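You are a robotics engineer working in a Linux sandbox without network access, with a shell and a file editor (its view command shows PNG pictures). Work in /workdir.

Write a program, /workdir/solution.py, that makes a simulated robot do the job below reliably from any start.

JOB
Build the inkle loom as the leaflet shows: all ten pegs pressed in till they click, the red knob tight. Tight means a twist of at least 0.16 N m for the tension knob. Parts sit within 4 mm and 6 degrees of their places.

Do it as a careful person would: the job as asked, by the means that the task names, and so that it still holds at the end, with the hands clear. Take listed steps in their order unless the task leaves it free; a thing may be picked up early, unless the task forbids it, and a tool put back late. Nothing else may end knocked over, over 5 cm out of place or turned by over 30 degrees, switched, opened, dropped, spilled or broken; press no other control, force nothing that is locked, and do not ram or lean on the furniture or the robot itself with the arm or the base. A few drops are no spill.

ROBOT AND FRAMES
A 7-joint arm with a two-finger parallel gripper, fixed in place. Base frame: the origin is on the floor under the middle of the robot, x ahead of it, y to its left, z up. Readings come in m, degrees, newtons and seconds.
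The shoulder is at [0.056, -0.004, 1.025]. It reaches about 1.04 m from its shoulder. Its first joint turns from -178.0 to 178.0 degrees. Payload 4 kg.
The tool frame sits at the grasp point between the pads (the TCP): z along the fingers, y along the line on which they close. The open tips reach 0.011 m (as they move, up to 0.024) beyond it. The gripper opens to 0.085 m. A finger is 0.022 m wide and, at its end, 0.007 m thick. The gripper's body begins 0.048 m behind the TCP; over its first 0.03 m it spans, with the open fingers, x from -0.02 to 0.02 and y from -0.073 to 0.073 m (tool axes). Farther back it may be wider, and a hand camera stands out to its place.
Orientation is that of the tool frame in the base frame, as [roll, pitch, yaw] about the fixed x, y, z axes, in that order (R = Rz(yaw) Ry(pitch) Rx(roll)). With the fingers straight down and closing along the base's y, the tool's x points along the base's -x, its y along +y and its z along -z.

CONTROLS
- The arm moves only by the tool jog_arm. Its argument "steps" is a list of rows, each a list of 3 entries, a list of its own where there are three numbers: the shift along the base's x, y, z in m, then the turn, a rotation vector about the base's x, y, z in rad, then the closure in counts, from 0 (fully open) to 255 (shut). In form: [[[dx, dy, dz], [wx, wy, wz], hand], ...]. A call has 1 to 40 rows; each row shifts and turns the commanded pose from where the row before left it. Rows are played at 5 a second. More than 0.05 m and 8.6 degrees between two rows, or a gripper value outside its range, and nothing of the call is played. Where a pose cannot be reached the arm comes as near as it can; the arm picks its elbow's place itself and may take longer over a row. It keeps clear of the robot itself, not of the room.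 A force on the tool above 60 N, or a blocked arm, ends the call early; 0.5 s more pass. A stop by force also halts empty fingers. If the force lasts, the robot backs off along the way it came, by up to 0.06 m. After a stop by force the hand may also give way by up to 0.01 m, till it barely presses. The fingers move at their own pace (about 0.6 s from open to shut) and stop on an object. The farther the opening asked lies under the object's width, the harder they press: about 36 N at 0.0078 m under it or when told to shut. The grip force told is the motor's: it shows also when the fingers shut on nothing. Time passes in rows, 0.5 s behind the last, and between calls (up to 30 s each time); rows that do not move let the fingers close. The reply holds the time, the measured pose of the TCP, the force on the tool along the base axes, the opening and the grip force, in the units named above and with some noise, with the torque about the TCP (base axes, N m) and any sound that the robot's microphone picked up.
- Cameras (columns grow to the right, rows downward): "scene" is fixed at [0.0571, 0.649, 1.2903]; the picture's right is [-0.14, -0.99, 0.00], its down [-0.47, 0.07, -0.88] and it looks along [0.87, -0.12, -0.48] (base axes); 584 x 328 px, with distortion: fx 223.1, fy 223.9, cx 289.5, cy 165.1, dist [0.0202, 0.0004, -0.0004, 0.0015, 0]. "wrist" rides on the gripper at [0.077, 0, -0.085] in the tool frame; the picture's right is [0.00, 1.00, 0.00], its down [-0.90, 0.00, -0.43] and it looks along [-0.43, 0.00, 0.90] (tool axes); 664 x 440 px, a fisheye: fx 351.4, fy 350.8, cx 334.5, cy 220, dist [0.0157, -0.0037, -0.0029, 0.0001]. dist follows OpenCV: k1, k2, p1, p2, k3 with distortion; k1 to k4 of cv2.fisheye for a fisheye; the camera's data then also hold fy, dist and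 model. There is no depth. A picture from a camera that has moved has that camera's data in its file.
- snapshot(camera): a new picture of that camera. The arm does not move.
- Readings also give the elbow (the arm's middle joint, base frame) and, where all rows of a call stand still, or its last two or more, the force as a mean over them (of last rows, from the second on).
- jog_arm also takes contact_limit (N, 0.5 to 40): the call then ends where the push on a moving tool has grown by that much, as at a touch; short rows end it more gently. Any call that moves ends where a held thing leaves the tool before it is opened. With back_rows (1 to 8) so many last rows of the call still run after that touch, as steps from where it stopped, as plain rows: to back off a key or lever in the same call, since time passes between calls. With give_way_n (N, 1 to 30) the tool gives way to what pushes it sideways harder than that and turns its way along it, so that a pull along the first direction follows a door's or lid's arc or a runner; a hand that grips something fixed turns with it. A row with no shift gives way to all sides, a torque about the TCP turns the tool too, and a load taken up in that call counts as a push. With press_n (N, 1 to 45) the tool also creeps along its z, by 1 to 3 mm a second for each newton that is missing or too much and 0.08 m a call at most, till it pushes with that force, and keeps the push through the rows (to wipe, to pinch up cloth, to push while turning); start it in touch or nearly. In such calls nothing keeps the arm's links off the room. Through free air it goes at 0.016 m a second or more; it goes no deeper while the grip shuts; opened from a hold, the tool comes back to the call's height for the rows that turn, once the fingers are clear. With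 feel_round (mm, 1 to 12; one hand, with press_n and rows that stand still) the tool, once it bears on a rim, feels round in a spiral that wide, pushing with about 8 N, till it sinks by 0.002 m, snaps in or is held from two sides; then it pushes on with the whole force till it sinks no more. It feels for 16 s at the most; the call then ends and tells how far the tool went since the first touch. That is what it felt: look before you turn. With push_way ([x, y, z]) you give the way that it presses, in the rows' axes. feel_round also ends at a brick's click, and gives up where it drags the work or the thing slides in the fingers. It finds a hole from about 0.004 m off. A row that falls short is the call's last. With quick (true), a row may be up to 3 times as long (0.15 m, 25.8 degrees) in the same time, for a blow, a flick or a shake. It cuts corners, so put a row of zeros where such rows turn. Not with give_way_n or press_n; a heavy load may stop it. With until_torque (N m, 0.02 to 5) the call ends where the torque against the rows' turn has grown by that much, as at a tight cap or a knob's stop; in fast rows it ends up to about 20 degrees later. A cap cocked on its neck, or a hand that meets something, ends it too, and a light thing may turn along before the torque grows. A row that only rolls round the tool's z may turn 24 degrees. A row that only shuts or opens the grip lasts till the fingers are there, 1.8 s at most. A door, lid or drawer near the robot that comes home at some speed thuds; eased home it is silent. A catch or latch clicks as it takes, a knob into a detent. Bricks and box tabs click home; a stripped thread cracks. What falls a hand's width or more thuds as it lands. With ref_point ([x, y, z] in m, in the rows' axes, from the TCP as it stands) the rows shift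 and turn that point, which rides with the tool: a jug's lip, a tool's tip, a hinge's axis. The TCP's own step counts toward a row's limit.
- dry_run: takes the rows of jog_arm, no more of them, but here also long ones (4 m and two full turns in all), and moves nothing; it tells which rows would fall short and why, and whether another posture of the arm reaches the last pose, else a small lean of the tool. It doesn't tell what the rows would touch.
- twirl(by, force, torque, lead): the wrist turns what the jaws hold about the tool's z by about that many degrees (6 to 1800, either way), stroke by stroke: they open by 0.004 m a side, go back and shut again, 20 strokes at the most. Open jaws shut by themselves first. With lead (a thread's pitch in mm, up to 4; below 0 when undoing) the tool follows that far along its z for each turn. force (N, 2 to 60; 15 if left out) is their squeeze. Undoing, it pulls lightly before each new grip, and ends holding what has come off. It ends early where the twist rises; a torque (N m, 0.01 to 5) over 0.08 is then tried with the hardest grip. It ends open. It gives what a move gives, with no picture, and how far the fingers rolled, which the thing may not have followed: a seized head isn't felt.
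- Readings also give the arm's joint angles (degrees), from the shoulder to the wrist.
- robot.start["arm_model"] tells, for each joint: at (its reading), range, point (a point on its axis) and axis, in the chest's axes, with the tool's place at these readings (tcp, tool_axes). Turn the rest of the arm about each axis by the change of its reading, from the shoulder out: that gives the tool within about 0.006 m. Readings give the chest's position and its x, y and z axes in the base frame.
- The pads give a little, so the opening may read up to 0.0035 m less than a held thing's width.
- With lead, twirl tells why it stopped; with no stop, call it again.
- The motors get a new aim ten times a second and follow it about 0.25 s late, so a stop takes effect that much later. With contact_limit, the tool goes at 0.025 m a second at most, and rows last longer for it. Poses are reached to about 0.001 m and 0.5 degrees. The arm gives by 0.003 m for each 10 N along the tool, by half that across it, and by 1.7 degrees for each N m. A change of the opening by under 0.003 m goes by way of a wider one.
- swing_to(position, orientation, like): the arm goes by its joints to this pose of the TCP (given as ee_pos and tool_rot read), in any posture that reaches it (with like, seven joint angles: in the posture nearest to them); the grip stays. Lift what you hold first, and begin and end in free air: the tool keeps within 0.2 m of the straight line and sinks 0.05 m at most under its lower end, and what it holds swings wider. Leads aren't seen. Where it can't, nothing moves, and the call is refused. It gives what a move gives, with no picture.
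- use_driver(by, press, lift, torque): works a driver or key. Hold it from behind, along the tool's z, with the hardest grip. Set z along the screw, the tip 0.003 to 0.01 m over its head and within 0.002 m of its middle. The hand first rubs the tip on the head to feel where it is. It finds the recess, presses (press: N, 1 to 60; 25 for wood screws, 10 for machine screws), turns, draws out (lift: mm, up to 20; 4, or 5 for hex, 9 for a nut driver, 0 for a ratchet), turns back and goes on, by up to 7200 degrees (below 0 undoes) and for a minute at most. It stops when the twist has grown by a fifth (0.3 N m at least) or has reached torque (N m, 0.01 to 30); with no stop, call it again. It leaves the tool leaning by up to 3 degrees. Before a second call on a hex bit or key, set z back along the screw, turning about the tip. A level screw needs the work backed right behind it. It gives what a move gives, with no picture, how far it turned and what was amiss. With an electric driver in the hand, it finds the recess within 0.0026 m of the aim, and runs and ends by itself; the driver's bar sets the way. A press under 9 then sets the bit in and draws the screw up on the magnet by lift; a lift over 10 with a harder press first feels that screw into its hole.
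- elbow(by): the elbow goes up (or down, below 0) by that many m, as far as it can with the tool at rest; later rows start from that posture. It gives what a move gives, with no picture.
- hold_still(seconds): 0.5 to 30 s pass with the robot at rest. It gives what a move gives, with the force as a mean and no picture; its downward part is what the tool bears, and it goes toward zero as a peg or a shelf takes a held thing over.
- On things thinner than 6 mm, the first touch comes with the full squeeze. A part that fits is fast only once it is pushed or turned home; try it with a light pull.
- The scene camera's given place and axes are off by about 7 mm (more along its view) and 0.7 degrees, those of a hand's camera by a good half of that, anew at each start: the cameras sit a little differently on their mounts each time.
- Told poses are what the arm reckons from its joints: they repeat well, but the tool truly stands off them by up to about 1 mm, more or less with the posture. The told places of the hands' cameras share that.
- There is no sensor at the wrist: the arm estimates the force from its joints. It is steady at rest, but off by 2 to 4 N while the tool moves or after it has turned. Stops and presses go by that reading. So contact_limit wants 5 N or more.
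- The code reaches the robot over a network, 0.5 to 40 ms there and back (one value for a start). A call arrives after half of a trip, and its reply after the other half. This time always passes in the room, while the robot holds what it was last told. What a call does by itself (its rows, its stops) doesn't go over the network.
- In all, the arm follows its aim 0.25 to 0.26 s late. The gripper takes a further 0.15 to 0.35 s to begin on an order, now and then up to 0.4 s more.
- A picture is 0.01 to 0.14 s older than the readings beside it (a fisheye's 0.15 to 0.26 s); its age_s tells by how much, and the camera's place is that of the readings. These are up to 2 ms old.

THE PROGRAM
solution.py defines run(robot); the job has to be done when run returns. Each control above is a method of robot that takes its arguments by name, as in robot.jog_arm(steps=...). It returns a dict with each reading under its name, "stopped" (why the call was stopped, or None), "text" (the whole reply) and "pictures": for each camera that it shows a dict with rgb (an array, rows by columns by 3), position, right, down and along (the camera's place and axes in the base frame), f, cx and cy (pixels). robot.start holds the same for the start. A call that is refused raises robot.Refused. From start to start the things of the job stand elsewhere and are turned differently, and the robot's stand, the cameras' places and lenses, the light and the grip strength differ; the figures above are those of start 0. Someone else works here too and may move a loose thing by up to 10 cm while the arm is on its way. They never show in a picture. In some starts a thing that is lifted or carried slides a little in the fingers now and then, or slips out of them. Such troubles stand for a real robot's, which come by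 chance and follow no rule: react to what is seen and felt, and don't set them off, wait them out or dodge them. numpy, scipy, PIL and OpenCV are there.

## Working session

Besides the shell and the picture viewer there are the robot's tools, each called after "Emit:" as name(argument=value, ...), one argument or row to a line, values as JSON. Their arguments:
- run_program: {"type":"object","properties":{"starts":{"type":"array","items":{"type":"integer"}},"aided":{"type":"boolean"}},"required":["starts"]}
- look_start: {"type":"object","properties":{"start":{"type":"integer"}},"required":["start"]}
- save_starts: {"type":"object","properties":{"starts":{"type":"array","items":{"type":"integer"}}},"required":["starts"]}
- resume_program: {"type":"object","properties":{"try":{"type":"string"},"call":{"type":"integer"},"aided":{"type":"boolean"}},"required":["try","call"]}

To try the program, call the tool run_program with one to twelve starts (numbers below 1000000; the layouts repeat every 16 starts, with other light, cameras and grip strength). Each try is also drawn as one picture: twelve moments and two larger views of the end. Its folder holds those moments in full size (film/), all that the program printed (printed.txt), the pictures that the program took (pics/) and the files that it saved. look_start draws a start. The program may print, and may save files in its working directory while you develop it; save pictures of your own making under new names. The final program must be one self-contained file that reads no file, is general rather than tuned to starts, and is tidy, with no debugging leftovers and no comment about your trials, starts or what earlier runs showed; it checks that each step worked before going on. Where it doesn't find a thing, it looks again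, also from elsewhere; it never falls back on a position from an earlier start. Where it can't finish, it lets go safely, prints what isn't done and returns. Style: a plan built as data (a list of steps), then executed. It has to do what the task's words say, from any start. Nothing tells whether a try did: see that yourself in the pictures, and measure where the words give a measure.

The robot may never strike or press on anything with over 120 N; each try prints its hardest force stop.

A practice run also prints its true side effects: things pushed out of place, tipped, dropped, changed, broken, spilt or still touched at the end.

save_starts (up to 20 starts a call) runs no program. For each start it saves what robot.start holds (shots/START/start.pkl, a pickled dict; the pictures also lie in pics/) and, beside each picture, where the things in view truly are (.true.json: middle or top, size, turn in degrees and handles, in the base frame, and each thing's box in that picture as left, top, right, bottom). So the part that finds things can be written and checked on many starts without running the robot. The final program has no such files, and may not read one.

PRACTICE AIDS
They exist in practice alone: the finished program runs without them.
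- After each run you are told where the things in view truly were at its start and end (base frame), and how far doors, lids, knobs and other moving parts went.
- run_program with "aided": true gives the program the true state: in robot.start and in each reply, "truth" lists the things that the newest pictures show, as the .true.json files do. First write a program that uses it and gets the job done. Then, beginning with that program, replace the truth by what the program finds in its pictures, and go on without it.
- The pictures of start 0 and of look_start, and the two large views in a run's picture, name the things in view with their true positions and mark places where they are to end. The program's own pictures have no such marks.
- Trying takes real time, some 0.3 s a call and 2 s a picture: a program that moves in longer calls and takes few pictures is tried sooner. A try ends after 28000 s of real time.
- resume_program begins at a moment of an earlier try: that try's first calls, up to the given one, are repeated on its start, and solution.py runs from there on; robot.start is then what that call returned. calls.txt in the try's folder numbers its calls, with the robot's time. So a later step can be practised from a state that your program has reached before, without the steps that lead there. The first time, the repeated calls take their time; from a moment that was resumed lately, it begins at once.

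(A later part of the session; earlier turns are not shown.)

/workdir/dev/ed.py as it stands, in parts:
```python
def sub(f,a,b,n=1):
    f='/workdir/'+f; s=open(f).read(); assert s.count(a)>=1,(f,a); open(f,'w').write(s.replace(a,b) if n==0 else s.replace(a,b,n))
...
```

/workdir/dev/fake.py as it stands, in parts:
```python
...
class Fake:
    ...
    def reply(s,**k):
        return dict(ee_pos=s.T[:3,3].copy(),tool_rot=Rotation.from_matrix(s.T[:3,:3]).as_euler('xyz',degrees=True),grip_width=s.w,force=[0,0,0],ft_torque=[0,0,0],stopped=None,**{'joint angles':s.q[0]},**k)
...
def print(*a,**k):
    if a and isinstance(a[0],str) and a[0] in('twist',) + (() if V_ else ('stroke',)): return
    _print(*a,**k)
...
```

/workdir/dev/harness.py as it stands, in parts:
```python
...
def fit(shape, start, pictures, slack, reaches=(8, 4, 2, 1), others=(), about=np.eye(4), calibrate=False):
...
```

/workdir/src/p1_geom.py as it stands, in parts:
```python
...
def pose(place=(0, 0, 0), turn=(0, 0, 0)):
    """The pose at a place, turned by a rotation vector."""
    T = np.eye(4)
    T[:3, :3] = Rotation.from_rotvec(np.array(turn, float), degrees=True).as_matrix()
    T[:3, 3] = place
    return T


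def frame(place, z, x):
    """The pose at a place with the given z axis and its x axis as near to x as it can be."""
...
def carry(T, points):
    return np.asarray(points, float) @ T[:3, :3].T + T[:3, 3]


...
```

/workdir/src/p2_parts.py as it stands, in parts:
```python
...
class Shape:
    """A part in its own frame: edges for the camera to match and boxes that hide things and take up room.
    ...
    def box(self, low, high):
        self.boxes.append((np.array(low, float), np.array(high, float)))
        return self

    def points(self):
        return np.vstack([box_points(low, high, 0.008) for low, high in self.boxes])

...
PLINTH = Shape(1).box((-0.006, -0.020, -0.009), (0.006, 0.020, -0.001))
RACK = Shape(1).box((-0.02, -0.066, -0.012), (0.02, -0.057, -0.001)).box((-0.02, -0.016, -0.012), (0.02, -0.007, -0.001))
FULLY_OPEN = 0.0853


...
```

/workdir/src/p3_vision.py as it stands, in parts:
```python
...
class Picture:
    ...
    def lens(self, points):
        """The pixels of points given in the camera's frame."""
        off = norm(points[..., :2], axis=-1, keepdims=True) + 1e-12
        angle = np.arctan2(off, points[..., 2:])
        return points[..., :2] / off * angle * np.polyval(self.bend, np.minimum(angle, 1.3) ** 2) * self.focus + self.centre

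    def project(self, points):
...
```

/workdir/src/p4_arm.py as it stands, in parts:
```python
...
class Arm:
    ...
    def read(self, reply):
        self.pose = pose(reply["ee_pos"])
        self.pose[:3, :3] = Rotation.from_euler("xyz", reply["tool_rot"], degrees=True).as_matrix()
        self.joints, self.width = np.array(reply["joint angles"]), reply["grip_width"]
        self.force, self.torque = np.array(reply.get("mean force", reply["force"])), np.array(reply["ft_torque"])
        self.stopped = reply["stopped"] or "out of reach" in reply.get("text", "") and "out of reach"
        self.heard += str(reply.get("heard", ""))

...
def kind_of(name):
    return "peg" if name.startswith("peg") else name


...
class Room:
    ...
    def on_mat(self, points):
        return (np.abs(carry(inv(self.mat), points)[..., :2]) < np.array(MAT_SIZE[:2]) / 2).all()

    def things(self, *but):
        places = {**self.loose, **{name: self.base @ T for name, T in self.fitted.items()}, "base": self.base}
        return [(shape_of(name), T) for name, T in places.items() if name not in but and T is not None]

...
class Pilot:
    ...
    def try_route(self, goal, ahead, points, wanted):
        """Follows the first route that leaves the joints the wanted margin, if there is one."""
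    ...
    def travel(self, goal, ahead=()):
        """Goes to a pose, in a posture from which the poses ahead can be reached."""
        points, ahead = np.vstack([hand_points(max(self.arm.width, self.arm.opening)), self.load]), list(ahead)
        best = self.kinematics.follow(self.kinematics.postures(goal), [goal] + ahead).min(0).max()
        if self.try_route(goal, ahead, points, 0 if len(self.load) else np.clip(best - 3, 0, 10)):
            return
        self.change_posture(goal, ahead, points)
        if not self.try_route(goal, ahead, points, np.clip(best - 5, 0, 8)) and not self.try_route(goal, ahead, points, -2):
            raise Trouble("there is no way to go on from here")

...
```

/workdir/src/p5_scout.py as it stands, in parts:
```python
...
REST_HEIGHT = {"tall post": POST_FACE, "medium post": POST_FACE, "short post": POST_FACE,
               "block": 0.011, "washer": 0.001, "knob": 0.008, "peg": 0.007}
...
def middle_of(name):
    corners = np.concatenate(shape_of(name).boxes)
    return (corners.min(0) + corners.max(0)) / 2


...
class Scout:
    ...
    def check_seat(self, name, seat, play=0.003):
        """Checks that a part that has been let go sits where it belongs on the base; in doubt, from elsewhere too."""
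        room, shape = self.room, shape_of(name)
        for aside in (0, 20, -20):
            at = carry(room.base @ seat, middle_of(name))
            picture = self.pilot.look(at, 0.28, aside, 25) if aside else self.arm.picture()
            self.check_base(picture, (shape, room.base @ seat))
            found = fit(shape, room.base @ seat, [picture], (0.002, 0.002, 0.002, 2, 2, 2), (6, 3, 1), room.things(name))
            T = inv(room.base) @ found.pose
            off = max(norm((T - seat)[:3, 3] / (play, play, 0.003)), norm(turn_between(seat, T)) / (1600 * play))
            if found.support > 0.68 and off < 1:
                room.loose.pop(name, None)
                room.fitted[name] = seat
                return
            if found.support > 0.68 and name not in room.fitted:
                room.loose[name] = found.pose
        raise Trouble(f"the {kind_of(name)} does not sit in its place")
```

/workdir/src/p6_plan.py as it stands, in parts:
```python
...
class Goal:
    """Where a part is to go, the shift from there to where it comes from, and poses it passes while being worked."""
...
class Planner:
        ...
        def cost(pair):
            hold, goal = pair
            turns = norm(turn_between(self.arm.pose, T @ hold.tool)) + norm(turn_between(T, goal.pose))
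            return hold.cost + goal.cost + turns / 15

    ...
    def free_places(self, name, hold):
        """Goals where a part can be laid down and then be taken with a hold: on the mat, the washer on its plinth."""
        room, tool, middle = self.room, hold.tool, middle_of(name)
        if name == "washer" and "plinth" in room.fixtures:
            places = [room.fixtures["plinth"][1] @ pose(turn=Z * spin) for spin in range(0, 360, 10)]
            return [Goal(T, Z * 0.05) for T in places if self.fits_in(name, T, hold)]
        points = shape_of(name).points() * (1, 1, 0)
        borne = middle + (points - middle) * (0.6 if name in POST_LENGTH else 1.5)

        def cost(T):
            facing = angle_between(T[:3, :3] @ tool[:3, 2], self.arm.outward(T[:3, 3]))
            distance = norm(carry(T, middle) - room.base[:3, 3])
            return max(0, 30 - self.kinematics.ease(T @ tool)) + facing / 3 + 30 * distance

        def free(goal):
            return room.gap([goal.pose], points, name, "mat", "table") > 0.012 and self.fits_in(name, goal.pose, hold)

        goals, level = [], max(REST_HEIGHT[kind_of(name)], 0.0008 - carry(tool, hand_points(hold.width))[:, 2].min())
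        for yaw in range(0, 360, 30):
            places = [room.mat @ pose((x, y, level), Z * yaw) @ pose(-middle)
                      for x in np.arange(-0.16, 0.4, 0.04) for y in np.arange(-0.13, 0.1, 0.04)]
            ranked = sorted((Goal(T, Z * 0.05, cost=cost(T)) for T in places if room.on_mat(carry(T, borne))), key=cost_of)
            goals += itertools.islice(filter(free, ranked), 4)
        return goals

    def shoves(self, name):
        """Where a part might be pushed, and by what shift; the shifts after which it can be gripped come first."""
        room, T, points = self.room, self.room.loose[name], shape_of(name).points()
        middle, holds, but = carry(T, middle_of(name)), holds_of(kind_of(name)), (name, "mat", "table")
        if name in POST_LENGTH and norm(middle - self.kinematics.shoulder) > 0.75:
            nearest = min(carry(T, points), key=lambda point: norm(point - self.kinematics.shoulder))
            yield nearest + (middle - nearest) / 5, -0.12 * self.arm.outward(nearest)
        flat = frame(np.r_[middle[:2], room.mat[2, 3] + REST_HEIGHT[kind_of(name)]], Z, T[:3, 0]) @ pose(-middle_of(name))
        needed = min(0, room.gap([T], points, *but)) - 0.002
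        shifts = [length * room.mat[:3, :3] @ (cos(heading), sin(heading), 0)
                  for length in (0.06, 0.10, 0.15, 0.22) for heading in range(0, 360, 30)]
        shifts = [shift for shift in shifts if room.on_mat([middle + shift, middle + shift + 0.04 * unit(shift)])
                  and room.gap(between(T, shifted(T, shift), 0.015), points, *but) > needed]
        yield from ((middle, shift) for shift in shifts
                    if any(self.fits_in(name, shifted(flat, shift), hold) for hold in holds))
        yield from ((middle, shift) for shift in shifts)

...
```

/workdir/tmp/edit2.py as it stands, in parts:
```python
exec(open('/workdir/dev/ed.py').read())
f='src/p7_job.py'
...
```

```bash
cd /workdir && cat src/p7_job*; cat dev/build.py; cat dev/harness.py 2>/dev/null | head -120; ls dev
```

```text
# ---------------------------------------------------------------- the work

SEATS = {"block": pose((*STUD[:2], 0.011)), "washer": pose((*STUD[:2], 0.023)), "knob": pose((*STUD[:2], 0.032)),
         **{name: pose((x, MORTISE_Y, -MORTISE_DEPTH), X * 90) for name, x in MORTISE_X.items()}}
THREAD_PITCH = 0.00125
SEATING_TURN = 2270
STAND_OFF = 0.034
POST_LEAN = 2
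WIGGLE = 0.0009
TWIST = 15


class Builder:
    def __init__(self, robot):
        self.arm, self.room = Arm(robot), Room()
        self.pilot = Pilot(self.arm, self.room)
        self.scout, self.planner = Scout(self.pilot), Planner(self.pilot)
        self.held = self.hold = None
        self.wound = self.setbacks = 0

    def reach(self, grasp):
        self.arm.go(backed(grasp, 0.022))
        self.arm.feel(grasp)

    def pick(self, name, hold, path):
        arm, room = self.arm, self.room
        arm.opening = hold.opening
        self.pilot.travel(backed(room.loose[name] @ hold.tool, HOVER), path)
        self.scout.confirm(name)
        grasp = room.loose[name] @ hold.tool
        self.reach(grasp)
        if norm((arm.pose - grasp)[:3, 3]) < 0.003:
            arm.grip(0)
        if abs(arm.width - hold.width) > 0.003:
            self.release(hold)
            self.scout.views = []
            raise Trouble(f"the fingers did not get round the {kind_of(name)}")
        del room.loose[name]
        off = carry(inv(grasp), arm.pose[:3, 3]) * (1, 0, 1)
        self.held, self.hold = name, replace(hold, tool=hold.tool @ pose(off))
        self.pilot.load = self.planner.load(name, self.hold.tool)
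        arm.go(shifted(grasp, Z * 0.06))

    def in_hand(self):
        return shape_of(self.held), self.arm.pose @ inv(self.hold.tool)

    def take_aim(self):
        """Sees how the held part sits in the fingers and where the base is, both in one picture."""
        picture = self.arm.picture()
        self.scout.check_hold(self.held, self.hold, picture)
        self.scout.check_base(picture, self.in_hand())

    def release(self, hold):
        """Opens the fingers and draws them away."""
        self.arm.grip(hold.opening)
        self.held, self.pilot.load = None, NO_LOAD
        self.arm.go(backed(self.arm.aim, HOVER))

    def bring(self, goal):
        """Carries the held part to where it comes to a goal from."""
        tool = self.hold.tool
        self.pilot.travel(shifted(goal.pose, goal.lead) @ tool, self.planner.work_path(goal, tool))

    def lay_down(self, goal):
        name = self.held
        self.bring(goal)
        with suppress(Trouble):
            self.scout.check_hold(name, self.hold, self.arm.picture())
            self.arm.go(shifted(goal.pose, Z * 0.012) @ self.hold.tool)
        self.arm.feel(goal.pose @ self.hold.tool)
        self.room.loose[name] = self.in_hand()[1]
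        self.release(self.hold)

    def drag(self, name):
        """Sets the shut fingers down behind a part that lies too far off or hemmed in, and pushes it along."""
        arm = self.arm
        poses = next(filter(None, (self.planner.shove_path(name, *shove) for shove in self.planner.shoves(name))), None)
        if not poses:
            self.scout.survey()
            raise Trouble(f"the {kind_of(name)} lies where it cannot be taken")
        arm.opening = 0
        self.pilot.travel(poses[0], through(*poses))
        _, shift, away = np.diff(poses, axis=0)[:, :3, 3]
        arm.feel(poses[1])
        arm.feel(shifted(arm.pose, shift + Z * 0.001), 15)
        self.room.loose[name] = shifted(self.room.loose[name], 0.7 * shift)
        arm.go(shifted(arm.pose, away))

    def fetch(self, name, goals):
        """Takes a part so that it suits one of the goals; lays it down afresh or pulls it nearer first if need be."""
        kind, planner = kind_of(name), self.planner
        holds, fitting = holds_of(kind), fitting_holds(kind)
        usable = functools.cache(lambda place: planner.choose(name, place.pose, fitting, goals))
        for _ in range(6):
            self.scout.locate(name)
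            T = self.room.loose[name]
            fit_to_use = kind == "peg" or kind in POST_LENGTH or tilt_of(T) < 12
            choice = fit_to_use and planner.choose(name, T, fitting, goals)
            if choice:
                self.pick(name, choice[0], choice[2])
                return choice[1]
            if kind in POST_LENGTH and tilt_of(T) > 135:
                self.stand_backwards(name)
            elif not (self.relay(name, holds, planner.free_places(name, min(fitting, key=cost_of)), usable)
                      or self.relay(name, holds, planner.free_places(name, min(holds, key=cost_of)))):
                self.drag(name)
        raise Trouble(f"the {kind} cannot be taken the right way round")

    def relay(self, name, holds, places, *welcome):
        """Moves a part to one of some places; tells whether there was a way."""
        choice = self.planner.choose(name, self.room.loose[name], holds, places, *welcome)
        if choice:
            self.pick(name, choice[0], choice[2])
            self.lay_down(choice[1])
        return bool(choice)

    def stand_backwards(self, name):
        """Stands a post that lies on its face in its mortise, back to front; from there it can be turned round."""
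        over, fitting = pose(turn=Y * 180), fitting_holds(name)
        goal = Goal(self.room.base @ SEATS[name] @ over, Z * 0.045)
        choice = self.planner.choose(name, self.room.loose[name], overturned(fitting), [goal])
        if choice:
            self.pick(name, choice[0], choice[2])
            self.lower(goal, MORTISE_DEPTH)
            self.room.loose[name] = self.in_hand()[1]
            self.release(self.hold)
            return
        places = self.planner.free_places(name, min(fitting, key=cost_of))
        if not self.relay(name, overturned(holds_of(name)), [replace(at, pose=at.pose @ over) for at in places]):
            self.drag(name)

    def lower(self, goal, entry):
        """Lines the held part up by sight and lowers it on to a goal; for the last entry metres it is guided."""
        arm, room = self.arm, self.room
        seat = inv(room.base) @ goal.pose
        for _ in range(3):
            self.bring(replace(goal, pose=room.base @ seat))
            self.take_aim()
            tool = room.base @ seat @ self.hold.tool
            arm.go(shifted(tool, Z * (entry + 0.006)))
            arm.feel(shifted(tool, Z * -0.002))
            if arm.pose[2, 3] > tool[2, 3] + 0.0025:
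                arm.play(still=5, press_n=12, feel_round=3, push_way=[0, 0, -1])
            if arm.pose[2, 3] < tool[2, 3] + 0.0025:
                return
            arm.go(shifted(tool, goal.lead))
        raise Trouble(f"the {self.held} will not go down into its place")

    # ---- the steps of the plan

    def find_kit(self):
        self.scout.find_base()
        self.scout.survey()

    def set_block(self):
        self.lower(self.fetch("block", [Goal(self.room.base @ SEATS["block"], Z * 0.050)]), STUD[2])
        self.release(self.hold)
        self.scout.check_seat("block", SEATS["block"])

    def set_washer(self):
        """The fingertips meet the block before the washer does; it slides the last bit down the stud by itself."""
        above = shifted(self.room.base @ SEATS["washer"], Z * 0.009)
        goal = self.fetch("washer", [Goal(above @ pose(turn=Z * spin), Z * 0.020) for spin in range(0, 360, 30)])
        tips = carry(self.hold.tool, hand_points(self.hold.width))[:, 2].min()
        drop = 0.010 + tips
        self.lower(Goal(shifted(goal.pose, Z * -drop), goal.lead), drop + 0.001)
        self.release(self.hold)
        self.scout.check_seat("washer", SEATS["washer"])

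    def set_post(self, name):
        self.lower(self.fetch(name, [Goal(self.room.base @ SEATS[name], Z * 0.045)]), MORTISE_DEPTH)
        self.release(self.hold)
        self.scout.check_seat(name, SEATS[name])

    def start_knob(self):
        """Sets the knob on the stud and gives it a quarter turn, so that the thread takes."""
        self.wound = 0
        starts = [self.room.base @ self.knob_seat() @ pose(turn=Z * spin) for spin in range(0, 360, 30)]
        self.lower(self.fetch("knob", [Goal(T, Z * 0.020, [T @ pose(turn=Z * -88)]) for T in starts]), 0)
        self.wind(88)
        self.arm.grip(self.hold.opening)
        self.wind(-44)
        self.release(self.hold)
        self.scout.check_seat("knob", self.knob_seat())

    def knob_seat(self):
        """Where the knob is on the base, to judge by how far it has been wound on."""
        return shifted(SEATS["knob"], Z * THREAD_PITCH * max(0, SEATING_TURN - self.wound) / 360)

    def wind(self, angle):
        """Turns the hand clockwise about the stud, down its thread if it grips; tells whether nothing stopped it."""
        arm, stud = self.arm, carry(self.room.base, STUD)
        gripping, quick, start = arm.opening == 0, abs(angle) > 60, arm.aim
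        lead = THREAD_PITCH / 360 * (gripping and self.wound < SEATING_TURN)
        path = [shifted(turned(start, stud, Z * -a), Z * -a * lead)
                for a in np.linspace(0, angle, int(abs(angle) / (16.1 if quick else 8.1)) + 2)[1:]]
        free = arm.play(path, quick=quick, **({"until_torque": 0.8} if gripping else {}))
        if gripping:
            self.wound += (20 - turn_between(start, arm.pose)[2]) % 360 - 20
        return free

    def reach_for_knob(self):
        """Brings the open fingers round the knob on the stud; gives the hold and how far it can turn either way."""
        T = self.room.base @ self.knob_seat()
        hold, sweep = self.planner.turning_hold(T)
        turns = [T @ pose(turn=Z * angle) @ hold.tool for angle in np.r_[0:sweep:8, sweep:-sweep - 1:-8]]
        self.arm.opening, hover = hold.opening, backed(turns[0], HOVER)
        self.pilot.travel(hover, between(hover, turns[0]) + turns)
        self.scout.check_seat("knob", self.knob_seat())
        self.reach(self.room.base @ self.knob_seat() @ hold.tool)
        return hold, sweep

    def wind_back(self, hold, angle):
        """Turns the open hand back to an angle and looks; tells how the knob stands against the turns given it."""
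        room = self.room
        self.wind(turn_between(room.base @ hold.tool, self.arm.aim)[2] - angle)
        picture = self.arm.picture()
        self.scout.check_base(picture)
        knob = fit(SHAPES["knob"], room.base @ self.knob_seat(), [picture], (0.002, 0.002, 0.0005, 0.1, 0.1, 0.1))
        self.arm.go(room.base @ self.knob_seat() @ pose(turn=Z * angle) @ hold.tool)
        return knob_spin(picture, knob.pose) + self.wound

    def stroke(self, hold, angle):
        self.arm.grip(0)
        if abs(self.arm.width - hold.width) > 0.003:
            self.release(hold)
            raise Trouble("the fingers did not get round the knob")
        self.wind(angle)
        self.arm.grip(hold.opening)

    def wind_knob_down(self):
        """Stops a turn short of the washer."""
        hold, sweep = self.reach_for_knob()
        while self.wound < SEATING_TURN - 360:
            self.wind_back(hold, sweep)
            self.stroke(hold, min(2 * sweep, SEATING_TURN - 290 - self.wound))
        self.release(hold)

    def line_block_up(self):
        """Till the knob is tight the block can slide and turn; if it has, the fingers shut on its ends to centre it."""
        with suppress(Trouble):
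            return self.scout.check_seat("block", SEATS["block"], 0.002)
        T = self.room.base @ SEATS["block"]
        holds = [hold for hold in holds_of("block") if hold.width > 0.05 and self.planner.fits_in("block", T, hold)]
        if holds:
            hold = min(holds, key=lambda hold: hold.cost + norm(turn_between(self.arm.pose, T @ hold.tool)) / 15)
            self.arm.opening, hover = hold.opening, backed(T @ hold.tool, HOVER)
            self.pilot.travel(hover, between(hover, T @ hold.tool))
            self.scout.check_base(self.arm.picture())
            self.reach(self.room.base @ SEATS["block"] @ hold.tool)
            self.arm.grip(0)
            self.release(hold)
        self.scout.check_seat("block", SEATS["block"])

    def tighten_knob(self):
        """Winds the knob home, and on in short strokes till it no longer follows the hand.

        The fully squeezed pads slip on it, or take the whole base along, only at a twist well over the one asked.
        """
        hold, sweep = self.reach_for_knob()
        stalls, spin, lobe, most = 0, None, 360 / KNOB_LOBES, max(self.wound, SEATING_TURN) + 540
        while self.wound < most:
            half = lobe / 4 if stalls else np.clip((SEATING_TURN - 30 - self.wound) / 2, lobe / 4, sweep)
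            base_before, spin_before, spin = self.room.base, spin, self.wind_back(hold, half)
            if spin_before is not None:
                slip = abs((spin - spin_before + lobe / 2) % lobe - lobe / 2)
                dragged = turn_between(base_before, self.room.base)[2] < -4
                stalls = stalls + 2 if dragged else (stalls + 1) * (slip > lobe / 4)
                print("stroke", round(self.wound), "slip", round(slip, 1), "stalls", stalls, self.arm.torque.round(2))
            if stalls >= 2:
                self.release(hold)
                return self.scout.check_seat("knob", SEATS["knob"])
            self.stroke(hold, lobe / 2 if stalls else 2 * half)
        self.release(hold)
        raise Trouble("the knob does not come tight")

    def press_peg(self, post, number):
        """The post is loose in its mortise and leans back as it is pushed, so the peg is pointed down to match."""
        arm, room, height = self.arm, self.room, peg_holes(post)[number - 1]
        hole = SEATS[post] @ pose((0, height, POST_FACE), X * -90)
        place = room.base @ hole @ pose(turn=X * -POST_LEAN)
        goals = [Goal(T, room.base[:3, 1] * -0.045 + Z * 0.07, [T @ pose(turn=Y * way) for way in (15, -15)], abs(roll))
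                 for roll in (0, 10, -10, 20, -20) for T in [place @ pose(turn=Y * roll)]]
        pegs = sorted((name for name in room.loose if kind_of(name) == "peg"),
                      key=lambda name: norm(room.loose[name][:3, 3] - place[:3, 3])) or ["peg 0"]
        goal = self.fetch(pegs[self.setbacks // 2 % len(pegs)], goals)
        seat = inv(room.base) @ goal.pose
        for rise in (0.0005, 0.0018, -0.0008):
            self.bring(replace(goal, pose=room.base @ seat))
            self.take_aim()
            arm.go(room.base @ shifted(seat, Y * -STAND_OFF) @ self.hold.tool)
            aside = self.scout.find_hole(hole, self.in_hand())
            if self.twist_in(shifted(seat, (aside, 0, rise)), height * sin(POST_LEAN)):
                self.release(self.hold)
                room.fitted[f"peg {number} of the {post}"] = hole
                return
        raise Trouble("the peg will not click in")

    def twist_in(self, seat, give):
        """Works the peg in till it clicks; the post may give way by so much before that.

        A straight push would tip the base over. So the peg is twisted and wiggled while it creeps in, and towards
        the end the hand also bears down on it, which holds the base on the mat.
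        """
        arm, base = self.arm, self.room.base

        def tool_at(depth, phase):
            wiggle = np.interp(depth, (-0.009, -0.006), (2 * WIGGLE, WIGGLE))
            peg = shifted(seat, (wiggle * cos(phase), give + depth, wiggle * sin(phase) - 0.6 * max(0, depth + 0.002)))
            return base @ peg @ pose(turn=Y * TWIST * (abs((phase + 270) % 360 - 180) / 90 - 1)) @ self.hold.tool

        outside = -1.5 * give - TENON - 0.002
        depths = np.r_[np.arange(outside, -0.0135, 0.002), -0.012, -0.0107, -0.0093, -0.0075, -0.005,
                       np.linspace(-0.003, 0.0055, 22), np.linspace(0.003, outside, 10)]
        arm.go(tool_at(outside, 0))
        arm.heard = ""
        for start, end in zip(depths, depths[1:]):
            arm.run(list(map(tool_at, np.linspace(start, end, 9)[1:], range(45, 361, 45))))
            arm.trim()
            print("twist", round(end * 1000, 1), (arm.force @ base[:3, :3]).round(1), arm.heard)
            if "snap" in arm.heard:
                return True
        arm.go(tool_at(-STAND_OFF - give, 0))
        return False

    def stand_clear(self):
        self.pilot.look(self.room.base[:3, 3], 0.42)

    def recover(self):
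        """After trouble: sees where the base is now, and lays down what the hand holds or looks for what it lost."""
        arm, room, name = self.arm, self.room, self.held
        self.setbacks += 1
        lost = name and abs(arm.width - self.hold.width) > 0.006
        if lost:
            self.release(self.hold)
        if self.scout.surveys:
            picture = self.pilot.look(room.base[:3, 3], 0.38)
            self.scout.check_base(picture, *[self.in_hand()] if self.held else [])
        if lost and name in SEATS:
            with suppress(Trouble):
                self.scout.check_seat(name, SEATS[name])
        if lost:
            self.scout.survey()
        if self.held:
            here, goals = self.in_hand()[1], self.planner.free_places(name, self.hold)
            if not goals:
                raise Trouble(f"there is no room to lay the {kind_of(name)} down")
            self.lay_down(min(goals, key=lambda goal: goal.cost + norm(turn_between(here, goal.pose)) / 5))


@dataclass
class Step:
    """One step of the plan; if it fits a part, it is done once that part sits in its place."""
    words: str
    action: object
    arguments: tuple = ()
    part: str = None


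PLAN = [
    Step("find the base and the parts", Builder.find_kit),
    Step("set the tension block over the stud", Builder.set_block, part="block"),
    Step("put the washer on the stud", Builder.set_washer, part="washer"),
    Step("start the knob on the stud", Builder.start_knob, part="knob"),
    Step("wind the knob down", Builder.wind_knob_down),
    Step("line the block up", Builder.line_block_up),
    Step("turn the knob tight", Builder.tighten_knob),
    *(Step(f"stand the {post} in its mortise", Builder.set_post, (post,), post)
      for post in ("short post", "medium post", "tall post")),
    *(Step(f"press peg {number} into the {post}", Builder.press_peg, (post, number))
      for post in ("short post", "tall post", "medium post") for number in range(1, len(peg_holes(post)) + 1)),
    Step("take the hand clear", Builder.stand_clear),
]
TRIES = 5


def attempt(builder, step, refusal):
    """Does a step, trying again after trouble; tells whether it is done."""
    builder.setbacks = 0
    for again in range(TRIES):
        try:
            if again:
                builder.recover()
            if step.part not in builder.room.fitted:
                step.action(builder, *step.arguments)
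            return True
        except (Trouble, refusal) as trouble:
            print(f"{step.words}: {trouble}")
    with suppress(Trouble, refusal):
        builder.recover()
    return False


def run(robot):
    builder = Builder(robot)
    left = list(itertools.dropwhile(lambda step: attempt(builder, step, robot.Refused), PLAN))
    print("Not done: " + "; ".join(step.words for step in left) if left else "The loom is built.")
"""build.py final | build.py dev [resume=state.pkl] [steps='lambda P,i: P[i:]'] [extra=file]"""
import sys,glob
src=''.join(open(f).read() for f in sorted(glob.glob('/workdir/src/p*.py')))
o=dict(a.split('=',1) for a in sys.argv[2:])
if sys.argv[1]=='dev':
    src+=open('/workdir/dev/harness.py').read()
    src+='RESUME = %r\nSTEPS = lambda P, i: %s\n'%(o.get('resume') and '/workdir/runs/'+o['resume'],o.get('steps','P[i:]'))
    if 'extra' in o: src+=open(o['extra']).read()
compile(src,'solution.py','exec'); open('/workdir/solution.py','w').write(src); print(len(src.split('\n')),'lines')


# ======================= development harness (not part of the final program)
import sys, pickle, time, traceback, inspect
sys.stdout = open('log.txt', 'w', buffering=1)
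np.set_printoptions(precision=1, suppress=True, linewidth=220)
_U = np.array([1, -1, 0]) / 2 ** .5; _V = np.array([1, 1, 0]) / 2 ** .5
uvz = lambda x: np.array([x @ _U, x @ _V, x[2]])
D = dict(calls=0, pics=0, truth=[], trace=[], t=0, seen={})
_TN = {'block': 'tension block', 'washer': 'brass washer', 'knob': 'tension knob', 'peg': 'warp peg', 'base': 'loom base'}
_MID = {'block': (0, -0.030, 0), 'peg': (0, -0.0295, 0), 'base': (0, 0, 0), 'mat': (0, 0, 0), 'hole': (0, 0, 0)}
class Logged:
    def __init__(s, robot): s.r = robot; s.start = robot.start; s.Refused = robot.Refused
    def __getattr__(s, name):
        def call(**kw):
            t0 = D['t']
            try: r = getattr(s.r, name)(**kw)
            except s.Refused as e:
                D['calls'] += 1; print('    REFUSED', name, e); raise
            D['calls'] += 1; D['t'] = r.get('time', t0); D['now'] = r.get('truth', [])
            if name == 'snapshot':
                D['pics'] += 1; D['truth'] = r.get('truth', [])
            else:
                opts = {k: v for k, v in kw.items() if k not in ('steps', 'position', 'orientation')}
                who = [f.function for f in inspect.stack(0)[1:7] if f.function not in ('play', 'run', 'go', 'call', '<lambda>')][:2]
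                if who[0] != 'picture' or r['stopped']:
                    print('    c%d t%.1f %s %s n%d' % (D['calls'], D['t'], name if name != 'jog_arm' else '', '<'.join(who), len(kw.get('steps', []))), opts or '', uvz(np.array(r['ee_pos'])) * 1000, 'F', uvz(np.array(r.get('mean force', r['force']))), 'w%.1f' % (r['grip_width'] * 1000), 'q', np.round(r['joint angles']).astype(int), r.get('heard', ''), (r['stopped'] or '')[:90], 'SHORT ' + r['text'].split('out of reach')[1][:200] if 'out of reach' in r['text'] else '')
            return r
        return call
_picture = Arm.picture
def picture(self):
    before = self.aim; p = _picture(self); print('    pic', D['pics'], 'off', uvz(self.pose[:3, 3] - before[:3, 3]) * 1000, '%.2f' % norm(turn_between(before, self.pose))); p.id = D['pics']; p.truth = D['truth']
    D['trace'].append(('pic', p.id, p.tool, p.width, p.truth)); return p
Arm.picture = picture
def _err(kind, T, truth):
    c = carry(T, _MID[kind] if kind in _MID else middle_of(kind))
    ts = [t for t in truth if t['name'] == _TN.get(kind, kind)]
    if not ts: return ''
    t = min(ts, key=lambda t: norm(c - t['centre']))
    return 'err %s yaw %.1f/%.0f tilt %.1f/%.0f' % (uvz(c - t['centre']) * 1000, np.degrees(np.arctan2(T[1, 0], T[0, 0])), t['yaw'], tilt_of(T), t['tilt'])
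_KIND = {id(v): k for k, v in SHAPES.items()}
_fit = fit
def fit(shape, start, pictures, slack, reaches=(8, 4, 2, 1), others=(), about=np.eye(4), calibrate=False):
    before = pictures[0].camera.correction.copy()
    f = _fit(shape, start, pictures, slack, reaches, others, about, calibrate)
    who = sys._getframe(1).f_code.co_name; kind = _KIND[id(shape)]
    D['trace'].append(('fit', who, kind, start, [p.id for p in pictures], slack, reaches, [(_KIND[id(s)], T) for s, T in others], about, calibrate, before, f.pose, f.support))
    if who not in ('<genexpr>', '<listcomp>', 'best_fit'):
        m = inv(start) @ f.pose
        print('  fit#%d' % (len(D['trace']) - 1), who, kind, [p.id for p in pictures], 'sup %.2f n%d' % (f.support, f.count), 'moved', uvz(carry(f.pose, about[:3, 3]) - carry(start, about[:3, 3])) * 1000, turn_between(np.eye(4), m), _err(kind, f.pose, pictures[-1].truth) if kind != 'base' else 'at %s yaw %.2f' % (uvz(f.pose[:3, 3]) * 1000, np.degrees(np.arctan2(f.pose[1, 0], f.pose[0, 0]))))
    if calibrate: print('  correction', pictures[0].camera.correction[:3, 3] * 1000, turn_between(np.eye(4), pictures[0].camera.correction) * 10)
    return f
_recognise = Scout.recognise
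def recognise(self, name, pictures, around, span, count=1, anyhow=False):
    t0 = time.process_time(); found = _recognise(self, name, pictures, around, span, count, anyhow); kind = kind_of(name); others = self.room.things(name)
    D['trace'].append(('recognise', kind, [p.id for p in pictures], around, span, [(_KIND[id(s)], T) for s, T in others], count, self.room.mat, pictures[0].camera.correction, found))
    print('  recognise#%d' % (len(D['trace']) - 1), kind, [p.id for p in pictures], len(found), 'of', count, 'cpu %.1f' % (time.process_time() - t0))
    for T in found:
        sup = [e[-1] for e in D['trace'] if e[0] == 'fit' and e[-2] is T]
        print('      ', carry(inv(self.room.base) @ T, middle_of(kind)) * 1000, 'sup %.2f' % sup[0] if sup else '', _err(kind, T, [t for p in pictures for t in p.truth]))
    return found
Scout.recognise = recognise
_pick = Builder.pick
def pick(self, name, hold, path):
    print('  pick', name, 'tilt', round(180 - tilt_of(hold.tool)), 'w', hold.width, 'cost', round(hold.cost)); _pick(self, name, hold, path)
Builder.pick = pick
_trim = Arm.trim
def trim(self, *a):
    _trim(self, *a)
    if sys._getframe(1).f_code.co_name != 'twist_in' or not D['now']: return
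    b = D['builder']; c = carry(b.in_hand()[1], (0, -0.0295, 0)); pegs = [t for t in D['now'] if t['name'] == 'warp peg']; posts = [t for t in D['now'] if t['name'].endswith('post')]
    if not pegs or not posts: return
    me = min(pegs, key=lambda t: norm(c - t['centre'])); post = min(posts, key=lambda t: abs((c - t['centre']) @ _U))
    L = carry(inv(b.room.base), [t['centre'] for t in pegs if t is not me] + [np.zeros(3)]) * 1000; m = carry(inv(b.room.base), me['centre']) * 1000
    P = L[(np.abs(L[:, 0] - m[0]) < 20) & (L[:, 2] > 10)]; P = P[np.argsort(-P[:, 2])]; p = carry(inv(b.room.base), post['centre']) * 1000; lean = 90 - post['tilt']
    if len(P) > 1: slope, hole = np.polyfit(np.round((m[2] - P[:, 2]) / 40), P, 1); lean = np.degrees(-slope[1] / 40)
    else: hole = p + (0, -37 + (m[2] - p[2]) * sin(lean), m[2] - p[2])
    print('    rel left', hole - m, 'lean %.1f' % lean, 'tilt', me['tilt'], 'post', p, 'bel', carry(inv(b.room.base), c) * 1000 - m)
Arm.trim = trim
def _save(b):
    for k, (s, T) in b.room.fixtures.items(): pass
    return dict(base=b.room.base, mat=b.room.mat, loose=dict(b.room.loose), fitted=dict(b.room.fitted), fixtures={k: (s.boxes, T) for k, (s, T) in b.room.fixtures.items()}, correction=b.arm.camera.correction, green=b.arm.camera.green, surveys=b.scout.surveys, opening=b.arm.opening, held=b.held, aim=b.arm.aim, wound=b.wound, hold=b.hold and vars(b.hold))
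def _load(b, s):
    b.room.base, b.room.mat, b.room.loose, b.room.fitted = s['base'], s['mat'], s['loose'], s['fitted']
    for k, (boxes, T) in s['fixtures'].items():
        sh = Shape(1); sh.boxes = boxes; b.room.fixtures[k] = sh, T
    b.arm.camera.correction, b.arm.camera.green, b.scout.surveys, b.arm.opening, b.held = s['correction'], s['green'], s['surveys'], s['opening'], s['held']
    b.wound = s.get('wound', 0)
    b.hold = s['hold'] and Hold(**s['hold'])
    if b.held: b.pilot.load = b.planner.load(b.held, b.hold.tool)
_attempt = attempt
def attempt(builder, step, refusal):
    D['builder'] = builder; D['step'] = FULL_PLAN.index(step) if step in FULL_PLAN else -1
    pickle.dump(dict(_save(builder), step=FULL_PLAN.index(step) if step in FULL_PLAN else -1, start=D['start']), open('state_%d.pkl' % D['calls'], 'wb'))
    print('STEP', FULL_PLAN.index(step) if step in FULL_PLAN else -1, step.words, 'call', D['calls'], 't', D['t'], 'cpu %.0f' % time.process_time())
    return _attempt(builder, step, refusal)
_tinit = Trouble.__init__
def _trouble(self, *a):
    _tinit(self, *a); print('TROUBLE', 'c%d' % D['calls'], 'p%d' % D['pics'], *a)
Trouble.__init__ = _trouble
FULL_PLAN = list(PLAN)
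def mark(b, step=-1):
    pickle.dump(dict(_save(b), step=step, start=D['start']), open('state_%d.pkl' % D['calls'], 'wb')); print('MARK call', D['calls'])
_run = run
def run(robot):
    global PLAN
    r = Logged(robot); D['start'] = robot.start
    if RESUME:
        st = pickle.load(open(RESUME, 'rb')); D['start'] = st['start']; D['calls'] = int(RESUME.split('_')[-1][:-4])
        r.start = st['start']; _init = Builder.__init__
        def init(self, rb):
            _init(self, rb); _load(self, st); self.arm.aim = st.get('aim', self.arm.aim); self.arm.play(still=1); self.arm.aim = st.get('aim', self.arm.pose)
        Builder.__init__ = init
    PLAN = STEPS(FULL_PLAN, st['step'] if RESUME else 0)
    try: _run(r)
    except Exception: traceback.print_exc(file=sys.stdout)
    finally:
        print('END t', D['t'], 'calls', D['calls'], 'pics', D['pics'], 'cpu %.0f' % time.process_time())
        pickle.dump(D['trace'], open('trace.pkl', 'wb'))
        if 'builder' in D: mark(D['builder'], D['step'] + 1)
build.py
data.py
ed.py
explore_head.py
fake.py
geo.py
harness.py
kin_test.py
mech_head.py
mech_post.py
mont.py
pinv_test.py
replay.py
restate.py
survey.py
vis.py
```

```bash
cd /workdir && cp -r src tmp/src_bak_043 && cat dev/fake.py | head -80 && (timeout 560 python3 dev/fake.py 0 1 2 3 4 5 6 7 > tmp/f1.txt 2>&1 & timeout 560 python3 dev/fake.py 8 9 10 11 12 13 14 15 > tmp/f2.txt 2>&1; wait); cat tmp/f1.txt tmp/f2.txt | tail -60
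```

```text
"""Kinematic stand-in for the robot with perfect sight: tests the planner on all layouts."""
import sys,glob,json,pickle,time
sys.path.insert(0,'/workdir/dev')
for f in sorted(glob.glob('/workdir/src/p*.py')): exec(compile(open(f).read(),f,'exec'))
np.set_printoptions(precision=3,suppress=True,linewidth=200)
U=np.array([1,-1,0])/2**.5; V=np.array([1,1,0])/2**.5
uvz=lambda x: np.array([x@U,x@V,x[2]])
NAMES={'tension block':'block','brass washer':'washer','tension knob':'knob'}
def layout(s,rng=None):
    d=json.load(open('/workdir/shots/%d/pics/000_scene.true.json'%s))['things']
    b=np.array([t for t in d if t['name']=='brass washer'][0]['centre'])-0.01*U+0.15*V; b[2]=0.785
    base=pose(b,Z*-45); W={}
    for t in d:
        n=NAMES.get(t['name'],t['name'])
        if n not in REST_HEIGHT: continue
        T=pose(t['centre'],Z*t['yaw'])
        if t['tilt']>2:
            c=carry(inv(base),T[:3,3]); ax=U if c[1]<-0.2 else V
            if n=='tall post': ax=T[:3,0]*np.sign(T[:3,0]@V)
            T=turned(T,T[:3,3],ax*t['tilt'])
        off={'block':(0,-0.030,0)}.get(n,middle_of(n))
        W[n]=T@pose(-np.array(off))
    for i in range(10): W['peg %d'%i]=base@pose((-0.222-0.042*(i%5),-0.140+0.13*(i//5)+0.0295,-0.022))
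    if rng is not None:
        room=Room(); room.base=base; room.lay_out(base@pose((0,-0.05,-0.034))); room.loose=W; room.note_cradles()
        n=rng.choice(['block','knob','short post','medium post','tall post'])
        for k in range(200):
            c=carry(W[n],middle_of(n))+np.r_[rng.uniform(-0.07,0.07,2),0]; c[2]=0.751+REST_HEIGHT[n]
            T=pose(c,Z*(np.degrees(np.arctan2(W[n][1,0],W[n][0,0]))+rng.uniform(-40,40)))@pose(-middle_of(n))
            if room.gap([T],shape_of(n).points(),n,'mat','table')>0.015 and carry(inv(base),c)[1]>-0.21: W[n]=T; break
    return base,W
class Fake:
    class Refused(Exception): pass
    def __init__(s,start,rng=None):
        s.start=pickle.load(open('/workdir/shots/%d/start.pkl'%start,'rb')); s.k=Kinematics(s.start)
        s.q=np.array([s.start['joint angles']],float); s.T=s.k.forward(s.q)[0][0]; s.t=0; s.w=0.085; s.base,s.W=layout(start,rng); s.held=None; s.pics=0; s.swings=0; s.worst=99; s.b=None; s.drags=0;s.lays=0
    def reply(s,**k):
        return dict(ee_pos=s.T[:3,3].copy(),tool_rot=Rotation.from_matrix(s.T[:3,:3]).as_euler('xyz',degrees=True),grip_width=s.w,force=[0,0,0],ft_torque=[0,0,0],stopped=None,**{'joint angles':s.q[0]},**k)
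    def jog_arm(s,steps,**kw):
        assert 1<=len(steps)<=40
        for d,w,h in steps:
            assert norm(d)<=0.05 and np.degrees(norm(w))<=(25.8 if kw.get('quick') else 8.6),(d,w)
            s.T=turned(shifted(s.T,d),s.T[:3,3]+d,np.degrees(w))
            for share in (0.34,0.5,1,1):
                tools,J=s.k.forward(s.q); turn=np.cross(tools[:,:3,:3],s.T[:3,:3],axis=-2).sum(-1)/2
                e=np.c_[s.T[:3,3]-tools[:,:3,3],turn][...,None]*share; Jt=J.transpose(0,2,1)
                s.q+=np.degrees(Jt@np.linalg.solve(J@Jt+1e-6*np.eye(6),e))[...,0]
            m=s.k.margin(s.q[0]); s.worst=min(s.worst,m)
            if m<-3: print('   LIMIT',s.q[0].round())
            s.t+=0.2; o=0.0853*(1-h/255)
            if h==255 and s.held is None:
                for n,T in sorted(s.W.items(),key=lambda i:i[0]!='knob'):
                    if norm(carry(T,shape_of(n).points())-carry(s.T,Z*0.018),axis=-1).min()<0.012 and s.w>0.02 and len(steps)==1:
                        P=carry(inv(s.T)@T,box_points(*shape_of(n).boxes[0],0.004)); s.held=n,inv(s.T)@T; s.w=np.ptp(P[:,1]) if n not in('knob','washer') else {'knob':0.031,'washer':0.026}[n]; break
            if h<255 and s.held: s.held=None
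            if s.held: s.W[s.held[0]]=s.T@s.held[1]
            else: s.w=o
        s.t+=0.5+(1.1 if len(steps)==1 and abs(o-getattr(s,'o',0))>0.003 else 0); s.o=o
        return s.reply(**({'heard':'snap'} if s.held and s.b.held and 'peg' in s.held[0] and any(n in POST_LENGTH and abs(carry(inv(T),s.W[s.held[0]][:3,3])[2]-0.0075)<0.0015 for n,T in s.W.items()) else {}))
    def swing_to(s,position,orientation,like):
        s.T=pose(position); s.T[:3,:3]=Rotation.from_euler('xyz',orientation,degrees=True).as_matrix()
        q=np.array([like]); path=s.k.forward(np.linspace(s.q[0],q[0],20))[0]
        P=path[:,:3,3]; d=unit(P[-1]-P[0]); dev=norm((P-P[0])-np.outer(((P-P[0])@d).clip(0,norm(P[-1]-P[0])),d),axis=-1).max()
        if V_: print('   swing',s.q[0].round(),q[0].round(),'dev %.2f sink %.2f'%(dev,min(P[0,2],P[-1,2])-P[:,2].min()))
        s.t+=np.abs(q-s.q).max()/20+1; s.q=q; s.swings+=1; return s.reply()
def picture(self):
    r=self.robot; r.t+=0.7; r.pics+=1; return type('P',(),dict(tool=self.pose,b=r.b,width=self.width))
Arm.picture=picture
def glimpse(self):
    r=self.arm.robot; self.pilot.look(r.base[:3,3]-0.08*V,0.47,ahead=15); return r.base
Scout.glimpse_base=glimpse
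def fit(shape,start,*a,**k): return Fit(start,1,100)
def knob_spin(p,T): return -min(p.b.wound,2275)
def recognise(self,name,pictures,around,span,count=1,anyhow=False):
    kind=kind_of(name)
    W=self.arm.robot.W
    c=[T for n,T in W.items() if kind_of(n)==kind and T[2,3]<0.78]
    return sorted(c,key=lambda T:norm(carry(T,middle_of(kind))-around))[:count]
Scout.recognise=recognise
_drag=Builder.drag
0 sim 881 [39, 27, 20, 48, 125, 1, 56, 62, 49, 72, 36, 36, 34, 37, 39, 37, 40, 38, 41, 41, 5] pics 136 swings 1 lays 5 drags 0 margin 9 cpu 44
   drag tall post 0.8
1 sim 845 [37, 24, 21, 24, 90, 1, 52, 57, 51, 80, 44, 36, 34, 38, 38, 46, 48, 37, 41, 41, 5] pics 123 swings 3 lays 3 drags 1 margin 9 cpu 38
2 sim 843 [34, 25, 20, 24, 90, 1, 52, 48, 51, 74, 44, 43, 51, 37, 39, 37, 40, 44, 39, 46, 5] pics 125 swings 2 lays 4 drags 0 margin 9 cpu 40
3 sim 788 [35, 23, 21, 24, 89, 1, 52, 48, 55, 60, 34, 34, 34, 35, 38, 37, 40, 43, 39, 41, 5] pics 121 swings 2 lays 3 drags 0 margin 4 cpu 35
4 sim 773 [37, 24, 21, 27, 89, 1, 61, 33, 50, 51, 34, 36, 34, 37, 38, 37, 40, 37, 41, 41, 5] pics 117 swings 2 lays 2 drags 0 margin 6 cpu 31
5 sim 786 [37, 24, 20, 25, 95, 1, 52, 24, 59, 41, 36, 36, 34, 54, 39, 38, 40, 44, 42, 42, 5] pics 113 swings 3 lays 1 drags 0 margin 9 cpu 30
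   drag tall post 0.93
   drag tall post 0.88
6 sim 791 [34, 22, 20, 24, 125, 1, 56, 48, 27, 60, 36, 33, 34, 35, 39, 37, 38, 38, 39, 41, 5] pics 124 swings 0 lays 1 drags 2 margin 10 cpu 37
7 sim 820 [35, 26, 21, 45, 95, 1, 52, 49, 58, 51, 34, 36, 34, 38, 39, 37, 40, 37, 42, 47, 5] pics 125 swings 3 lays 4 drags 0 margin 7 cpu 42
   drag tall post 0.85
8 sim 764 [34, 23, 21, 24, 89, 1, 52, 34, 27, 44, 36, 36, 48, 37, 43, 37, 44, 48, 41, 41, 5] pics 111 swings 4 lays 0 drags 1 margin 7 cpu 33
9 sim 847 [37, 25, 21, 49, 125, 1, 56, 25, 64, 51, 36, 36, 34, 38, 45, 37, 40, 37, 42, 42, 5] pics 128 swings 3 lays 3 drags 0 margin 11 cpu 34
   drag tall post 0.99
10 sim 902 [34, 23, 19, 55, 143, 1, 62, 24, 51, 98, 36, 36, 34, 38, 45, 37, 41, 37, 42, 42, 5] pics 138 swings 3 lays 4 drags 1 margin 4 cpu 43
11 sim 839 [37, 28, 21, 24, 125, 1, 56, 60, 52, 51, 36, 36, 34, 38, 39, 37, 40, 37, 42, 42, 5] pics 128 swings 1 lays 3 drags 0 margin 9 cpu 31
12 sim 833 [37, 36, 21, 23, 120, 1, 56, 53, 35, 54, 37, 36, 34, 38, 45, 37, 40, 37, 42, 46, 5] pics 123 swings 5 lays 2 drags 0 margin 3 cpu 33
13 sim 790 [37, 25, 20, 24, 89, 1, 52, 60, 50, 51, 34, 36, 34, 37, 38, 37, 40, 37, 41, 41, 5] pics 121 swings 1 lays 3 drags 0 margin 8 cpu 34
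   drag tall post 0.99
14 sim 860 [37, 24, 22, 24, 120, 1, 56, 57, 27, 109, 34, 35, 34, 37, 38, 37, 39, 37, 41, 46, 5] pics 129 swings 4 lays 3 drags 1 margin 7 cpu 48
15 sim 806 [37, 23, 20, 24, 125, 1, 56, 61, 28, 51, 34, 36, 34, 37, 38, 37, 39, 37, 41, 41, 5] pics 124 swings 1 lays 2 drags 0 margin 10 cpu 30
```

```bash
cd /workdir && ls tmp/src_bak_043 && awk 'length>120 {print FILENAME": "FNR": "length}' src/p*.py; grep -n "print" src/p*.py
```

```text
p0_head.py
p1_geom.py
p2_parts.py
p3_vision.py
p4_arm.py
p5_scout.py
p6_plan.py
p7_job.py
src/p2_parts.py: 155: 121
src/p3_vision.py: 51: 124
src/p4_arm.py: 180: 124
src/p5_scout.py: 235: 121
src/p6_plan.py: 156: 123
src/p6_plan.py: 167: 122
src/p7_job.py:271:                print("stroke", round(self.wound), "slip", round(slip, 1), "stalls", stalls, self.arm.torque.round(2))
src/p7_job.py:322:            print("twist", round(end * 1000, 1), (arm.force @ base[:3, :3]).round(1), arm.heard)
src/p7_job.py:390:            print(f"{step.words}: {trouble}")
src/p7_job.py:399:    print("Not done: " + "; ".join(step.words for step in left) if left else "The loom is built.")
```

```bash
cd /workdir && cat dev/ed.py && cat > tmp/e.py <<'EOF'
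exec(open('/workdir/dev/ed.py').read())
sub('p2_parts', '''RACK = Shape(1).box((-0.02, -0.066, -0.012), (0.02, -0.057, -0.001)).box((-0.02, -0.016, -0.012), (0.02, -0.007, -0.001))
''', '''RACK = Shape(1).box((-0.02, -0.066, -0.012), (0.02, -0.057, -0.001))
RACK.box((-0.02, -0.016, -0.012), (0.02, -0.007, -0.001))
''')
sub('p3_vision', '''        return points[..., :2] / off * angle * np.polyval(self.bend, np.minimum(angle, 1.3) ** 2) * self.focus + self.centre
''', '''        radius = angle * np.polyval(self.bend, np.minimum(angle, 1.3) ** 2)
        return points[..., :2] / off * radius * self.focus + self.centre
''')
sub('p4_arm', '''        if not self.try_route(goal, ahead, points, np.clip(best - 5, 0, 8)) and not self.try_route(goal, ahead, points, -2):
''', '''        if not any(self.try_route(goal, ahead, points, wanted) for wanted in (np.clip(best - 5, 0, 8), -2)):
''')
sub('p5_scout', '''            found = fit(shape, room.base @ seat, [picture], (0.002, 0.002, 0.002, 2, 2, 2), (6, 3, 1), room.things(name))
''', '''            found = fit(shape, room.base @ seat, [picture], (0.002,) * 3 + (2,) * 3, (6, 3, 1), room.things(name))
''')
sub('p6_plan', '''            ranked = sorted((Goal(T, Z * 0.05, cost=cost(T)) for T in places if room.on_mat(carry(T, borne))), key=cost_of)
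            goals += itertools.islice(filter(free, ranked), 4)
''', '''            on_mat = [Goal(T, Z * 0.05, cost=cost(T)) for T in places if room.on_mat(carry(T, borne))]
            goals += itertools.islice(filter(free, sorted(on_mat, key=cost_of)), 4)
''')
sub('p6_plan', '''        flat = frame(np.r_[middle[:2], room.mat[2, 3] + REST_HEIGHT[kind_of(name)]], Z, T[:3, 0]) @ pose(-middle_of(name))
''', '''        level = room.mat[2, 3] + REST_HEIGHT[kind_of(name)]
        flat = frame(np.r_[middle[:2], level], Z, T[:3, 0]) @ pose(-middle_of(name))
''')
sub('p7_job', '''                print("stroke", round(self.wound), "slip", round(slip, 1), "stalls", stalls, self.arm.torque.round(2))
''', '')
sub('p7_job', '''            print("twist", round(end * 1000, 1), (arm.force @ base[:3, :3]).round(1), arm.heard)
''', '')
EOF
python3 tmp/e.py; grep -n "\.force\|\.torque" src/*.py dev/harness.py
```

```text
def sub(f,a,b,n=1):
    f='/workdir/'+f; s=open(f).read(); assert s.count(a)>=1,(f,a); open(f,'w').write(s.replace(a,b) if n==0 else s.replace(a,b,n))
def cut(f,a,b,new):
    f='/workdir/'+f; s=open(f).read(); i=s.index(a); j=s.index(b,i) if b else len(s); open(f,'w').write(s[:i]+new+s[j:])
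src/p4_arm.py:27:        self.force, self.torque = np.array(reply.get("mean force", reply["force"])), np.array(reply["ft_torque"])
src/p7_job.py:271:                print("stroke", round(self.wound), "slip", round(slip, 1), "stalls", stalls, self.arm.torque.round(2))
src/p7_job.py:322:            print("twist", round(end * 1000, 1), (arm.force @ base[:3, :3]).round(1), arm.heard)Traceback (most recent call last):
  File "/workdir/tmp/e.py", line 2, in <module>
    sub('p2_parts', '''RACK = Shape(1).box((-0.02, -0.066, -0.012), (0.02, -0.057, -0.001)).box((-0.02, -0.016, -0.012), (0.02, -0.007, -0.001))
    ~~~^^^^^^^^^^^^^^^^^^^^^^^^^^^^^^^^^^^^^^^^^^^^^^^^^^^^^^^^^^^^^^^^^^^^^^^^^^^^^^^^^^^^^^^^^^^^^^^^^^^^^^^^^^^^^^^^^^^^^^^^^^^^^^^^^^^^^^^^^
    ''', '''RACK = Shape(1).box((-0.02, -0.066, -0.012), (0.02, -0.057, -0.001))
    ^^^^^^^^^^^^^^^^^^^^^^^^^^^^^^^^^^^^^^^^^^^^^^^^^^^^^^^^^^^^^^^^^^^^^^^^^^^^
    RACK.box((-0.02, -0.016, -0.012), (0.02, -0.007, -0.001))
    ^^^^^^^^^^^^^^^^^^^^^^^^^^^^^^^^^^^^^^^^^^^^^^^^^^^^^^^^^
    ''')
    ^^^^
  File "<string>", line 2, in sub
FileNotFoundError: [Errno 2] No such file or directory: '/workdir/p2_parts'
```

```bash
cd /workdir && cat > dev/ed.py <<'EOF'
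def _p(f): return '/workdir/'+(f if '/' in f else 'src/'+f+'.py')
def sub(f,a,b,n=1):
    f=_p(f); s=open(f).read(); assert s.count(a)>=1,(f,a); open(f,'w').write(s.replace(a,b) if n==0 else s.replace(a,b,n))
def cut(f,a,b,new):
    f=_p(f); s=open(f).read(); i=s.index(a); j=s.index(b,i) if b else len(s); open(f,'w').write(s[:i]+new+s[j:])
EOF
cat >> tmp/e.py <<'EOF'
sub('p4_arm', '''        self.force, self.torque = np.array(reply.get("mean force", reply["force"])), np.array(reply["ft_torque"])
''', '')
sub('p4_arm', 'itertools.product((0.01, 0.06, 0.12, 0.2), (0, 0.1))', 'itertools.product((0.01, 0.06, 0.12, 0.2), (0, 0.1))')
EOF
python3 tmp/e.py; awk 'length>120 {print FILENAME": "FNR": "length}' src/p*.py; python3 dev/build.py final; python3 -m pyflakes solution.py 2>&1 | head; cat runs/042_start104/calls.txt | head -5; ls runs/042_start104
```

```text
1709 lines
python3.13: No module named pyflakes
1 4.6 s jog_arm
2 5.3 s jog_arm
3 5.3 s snapshot
4 12.9 s jog_arm
5 13.6 s jog_arm
calls.txt
film
film.png
log.txt
pics
printed.txt
solution.py
state_0.pkl
state_1070.pkl
state_1201.pkl
state_1279.pkl
state_1282.pkl
state_316.pkl
state_36.pkl
state_405.pkl
state_514.pkl
state_558.pkl
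state_672.pkl
state_761.pkl
state_792.pkl
state_847.pkl
state_883.pkl
state_936.pkl
trace.pkl
```

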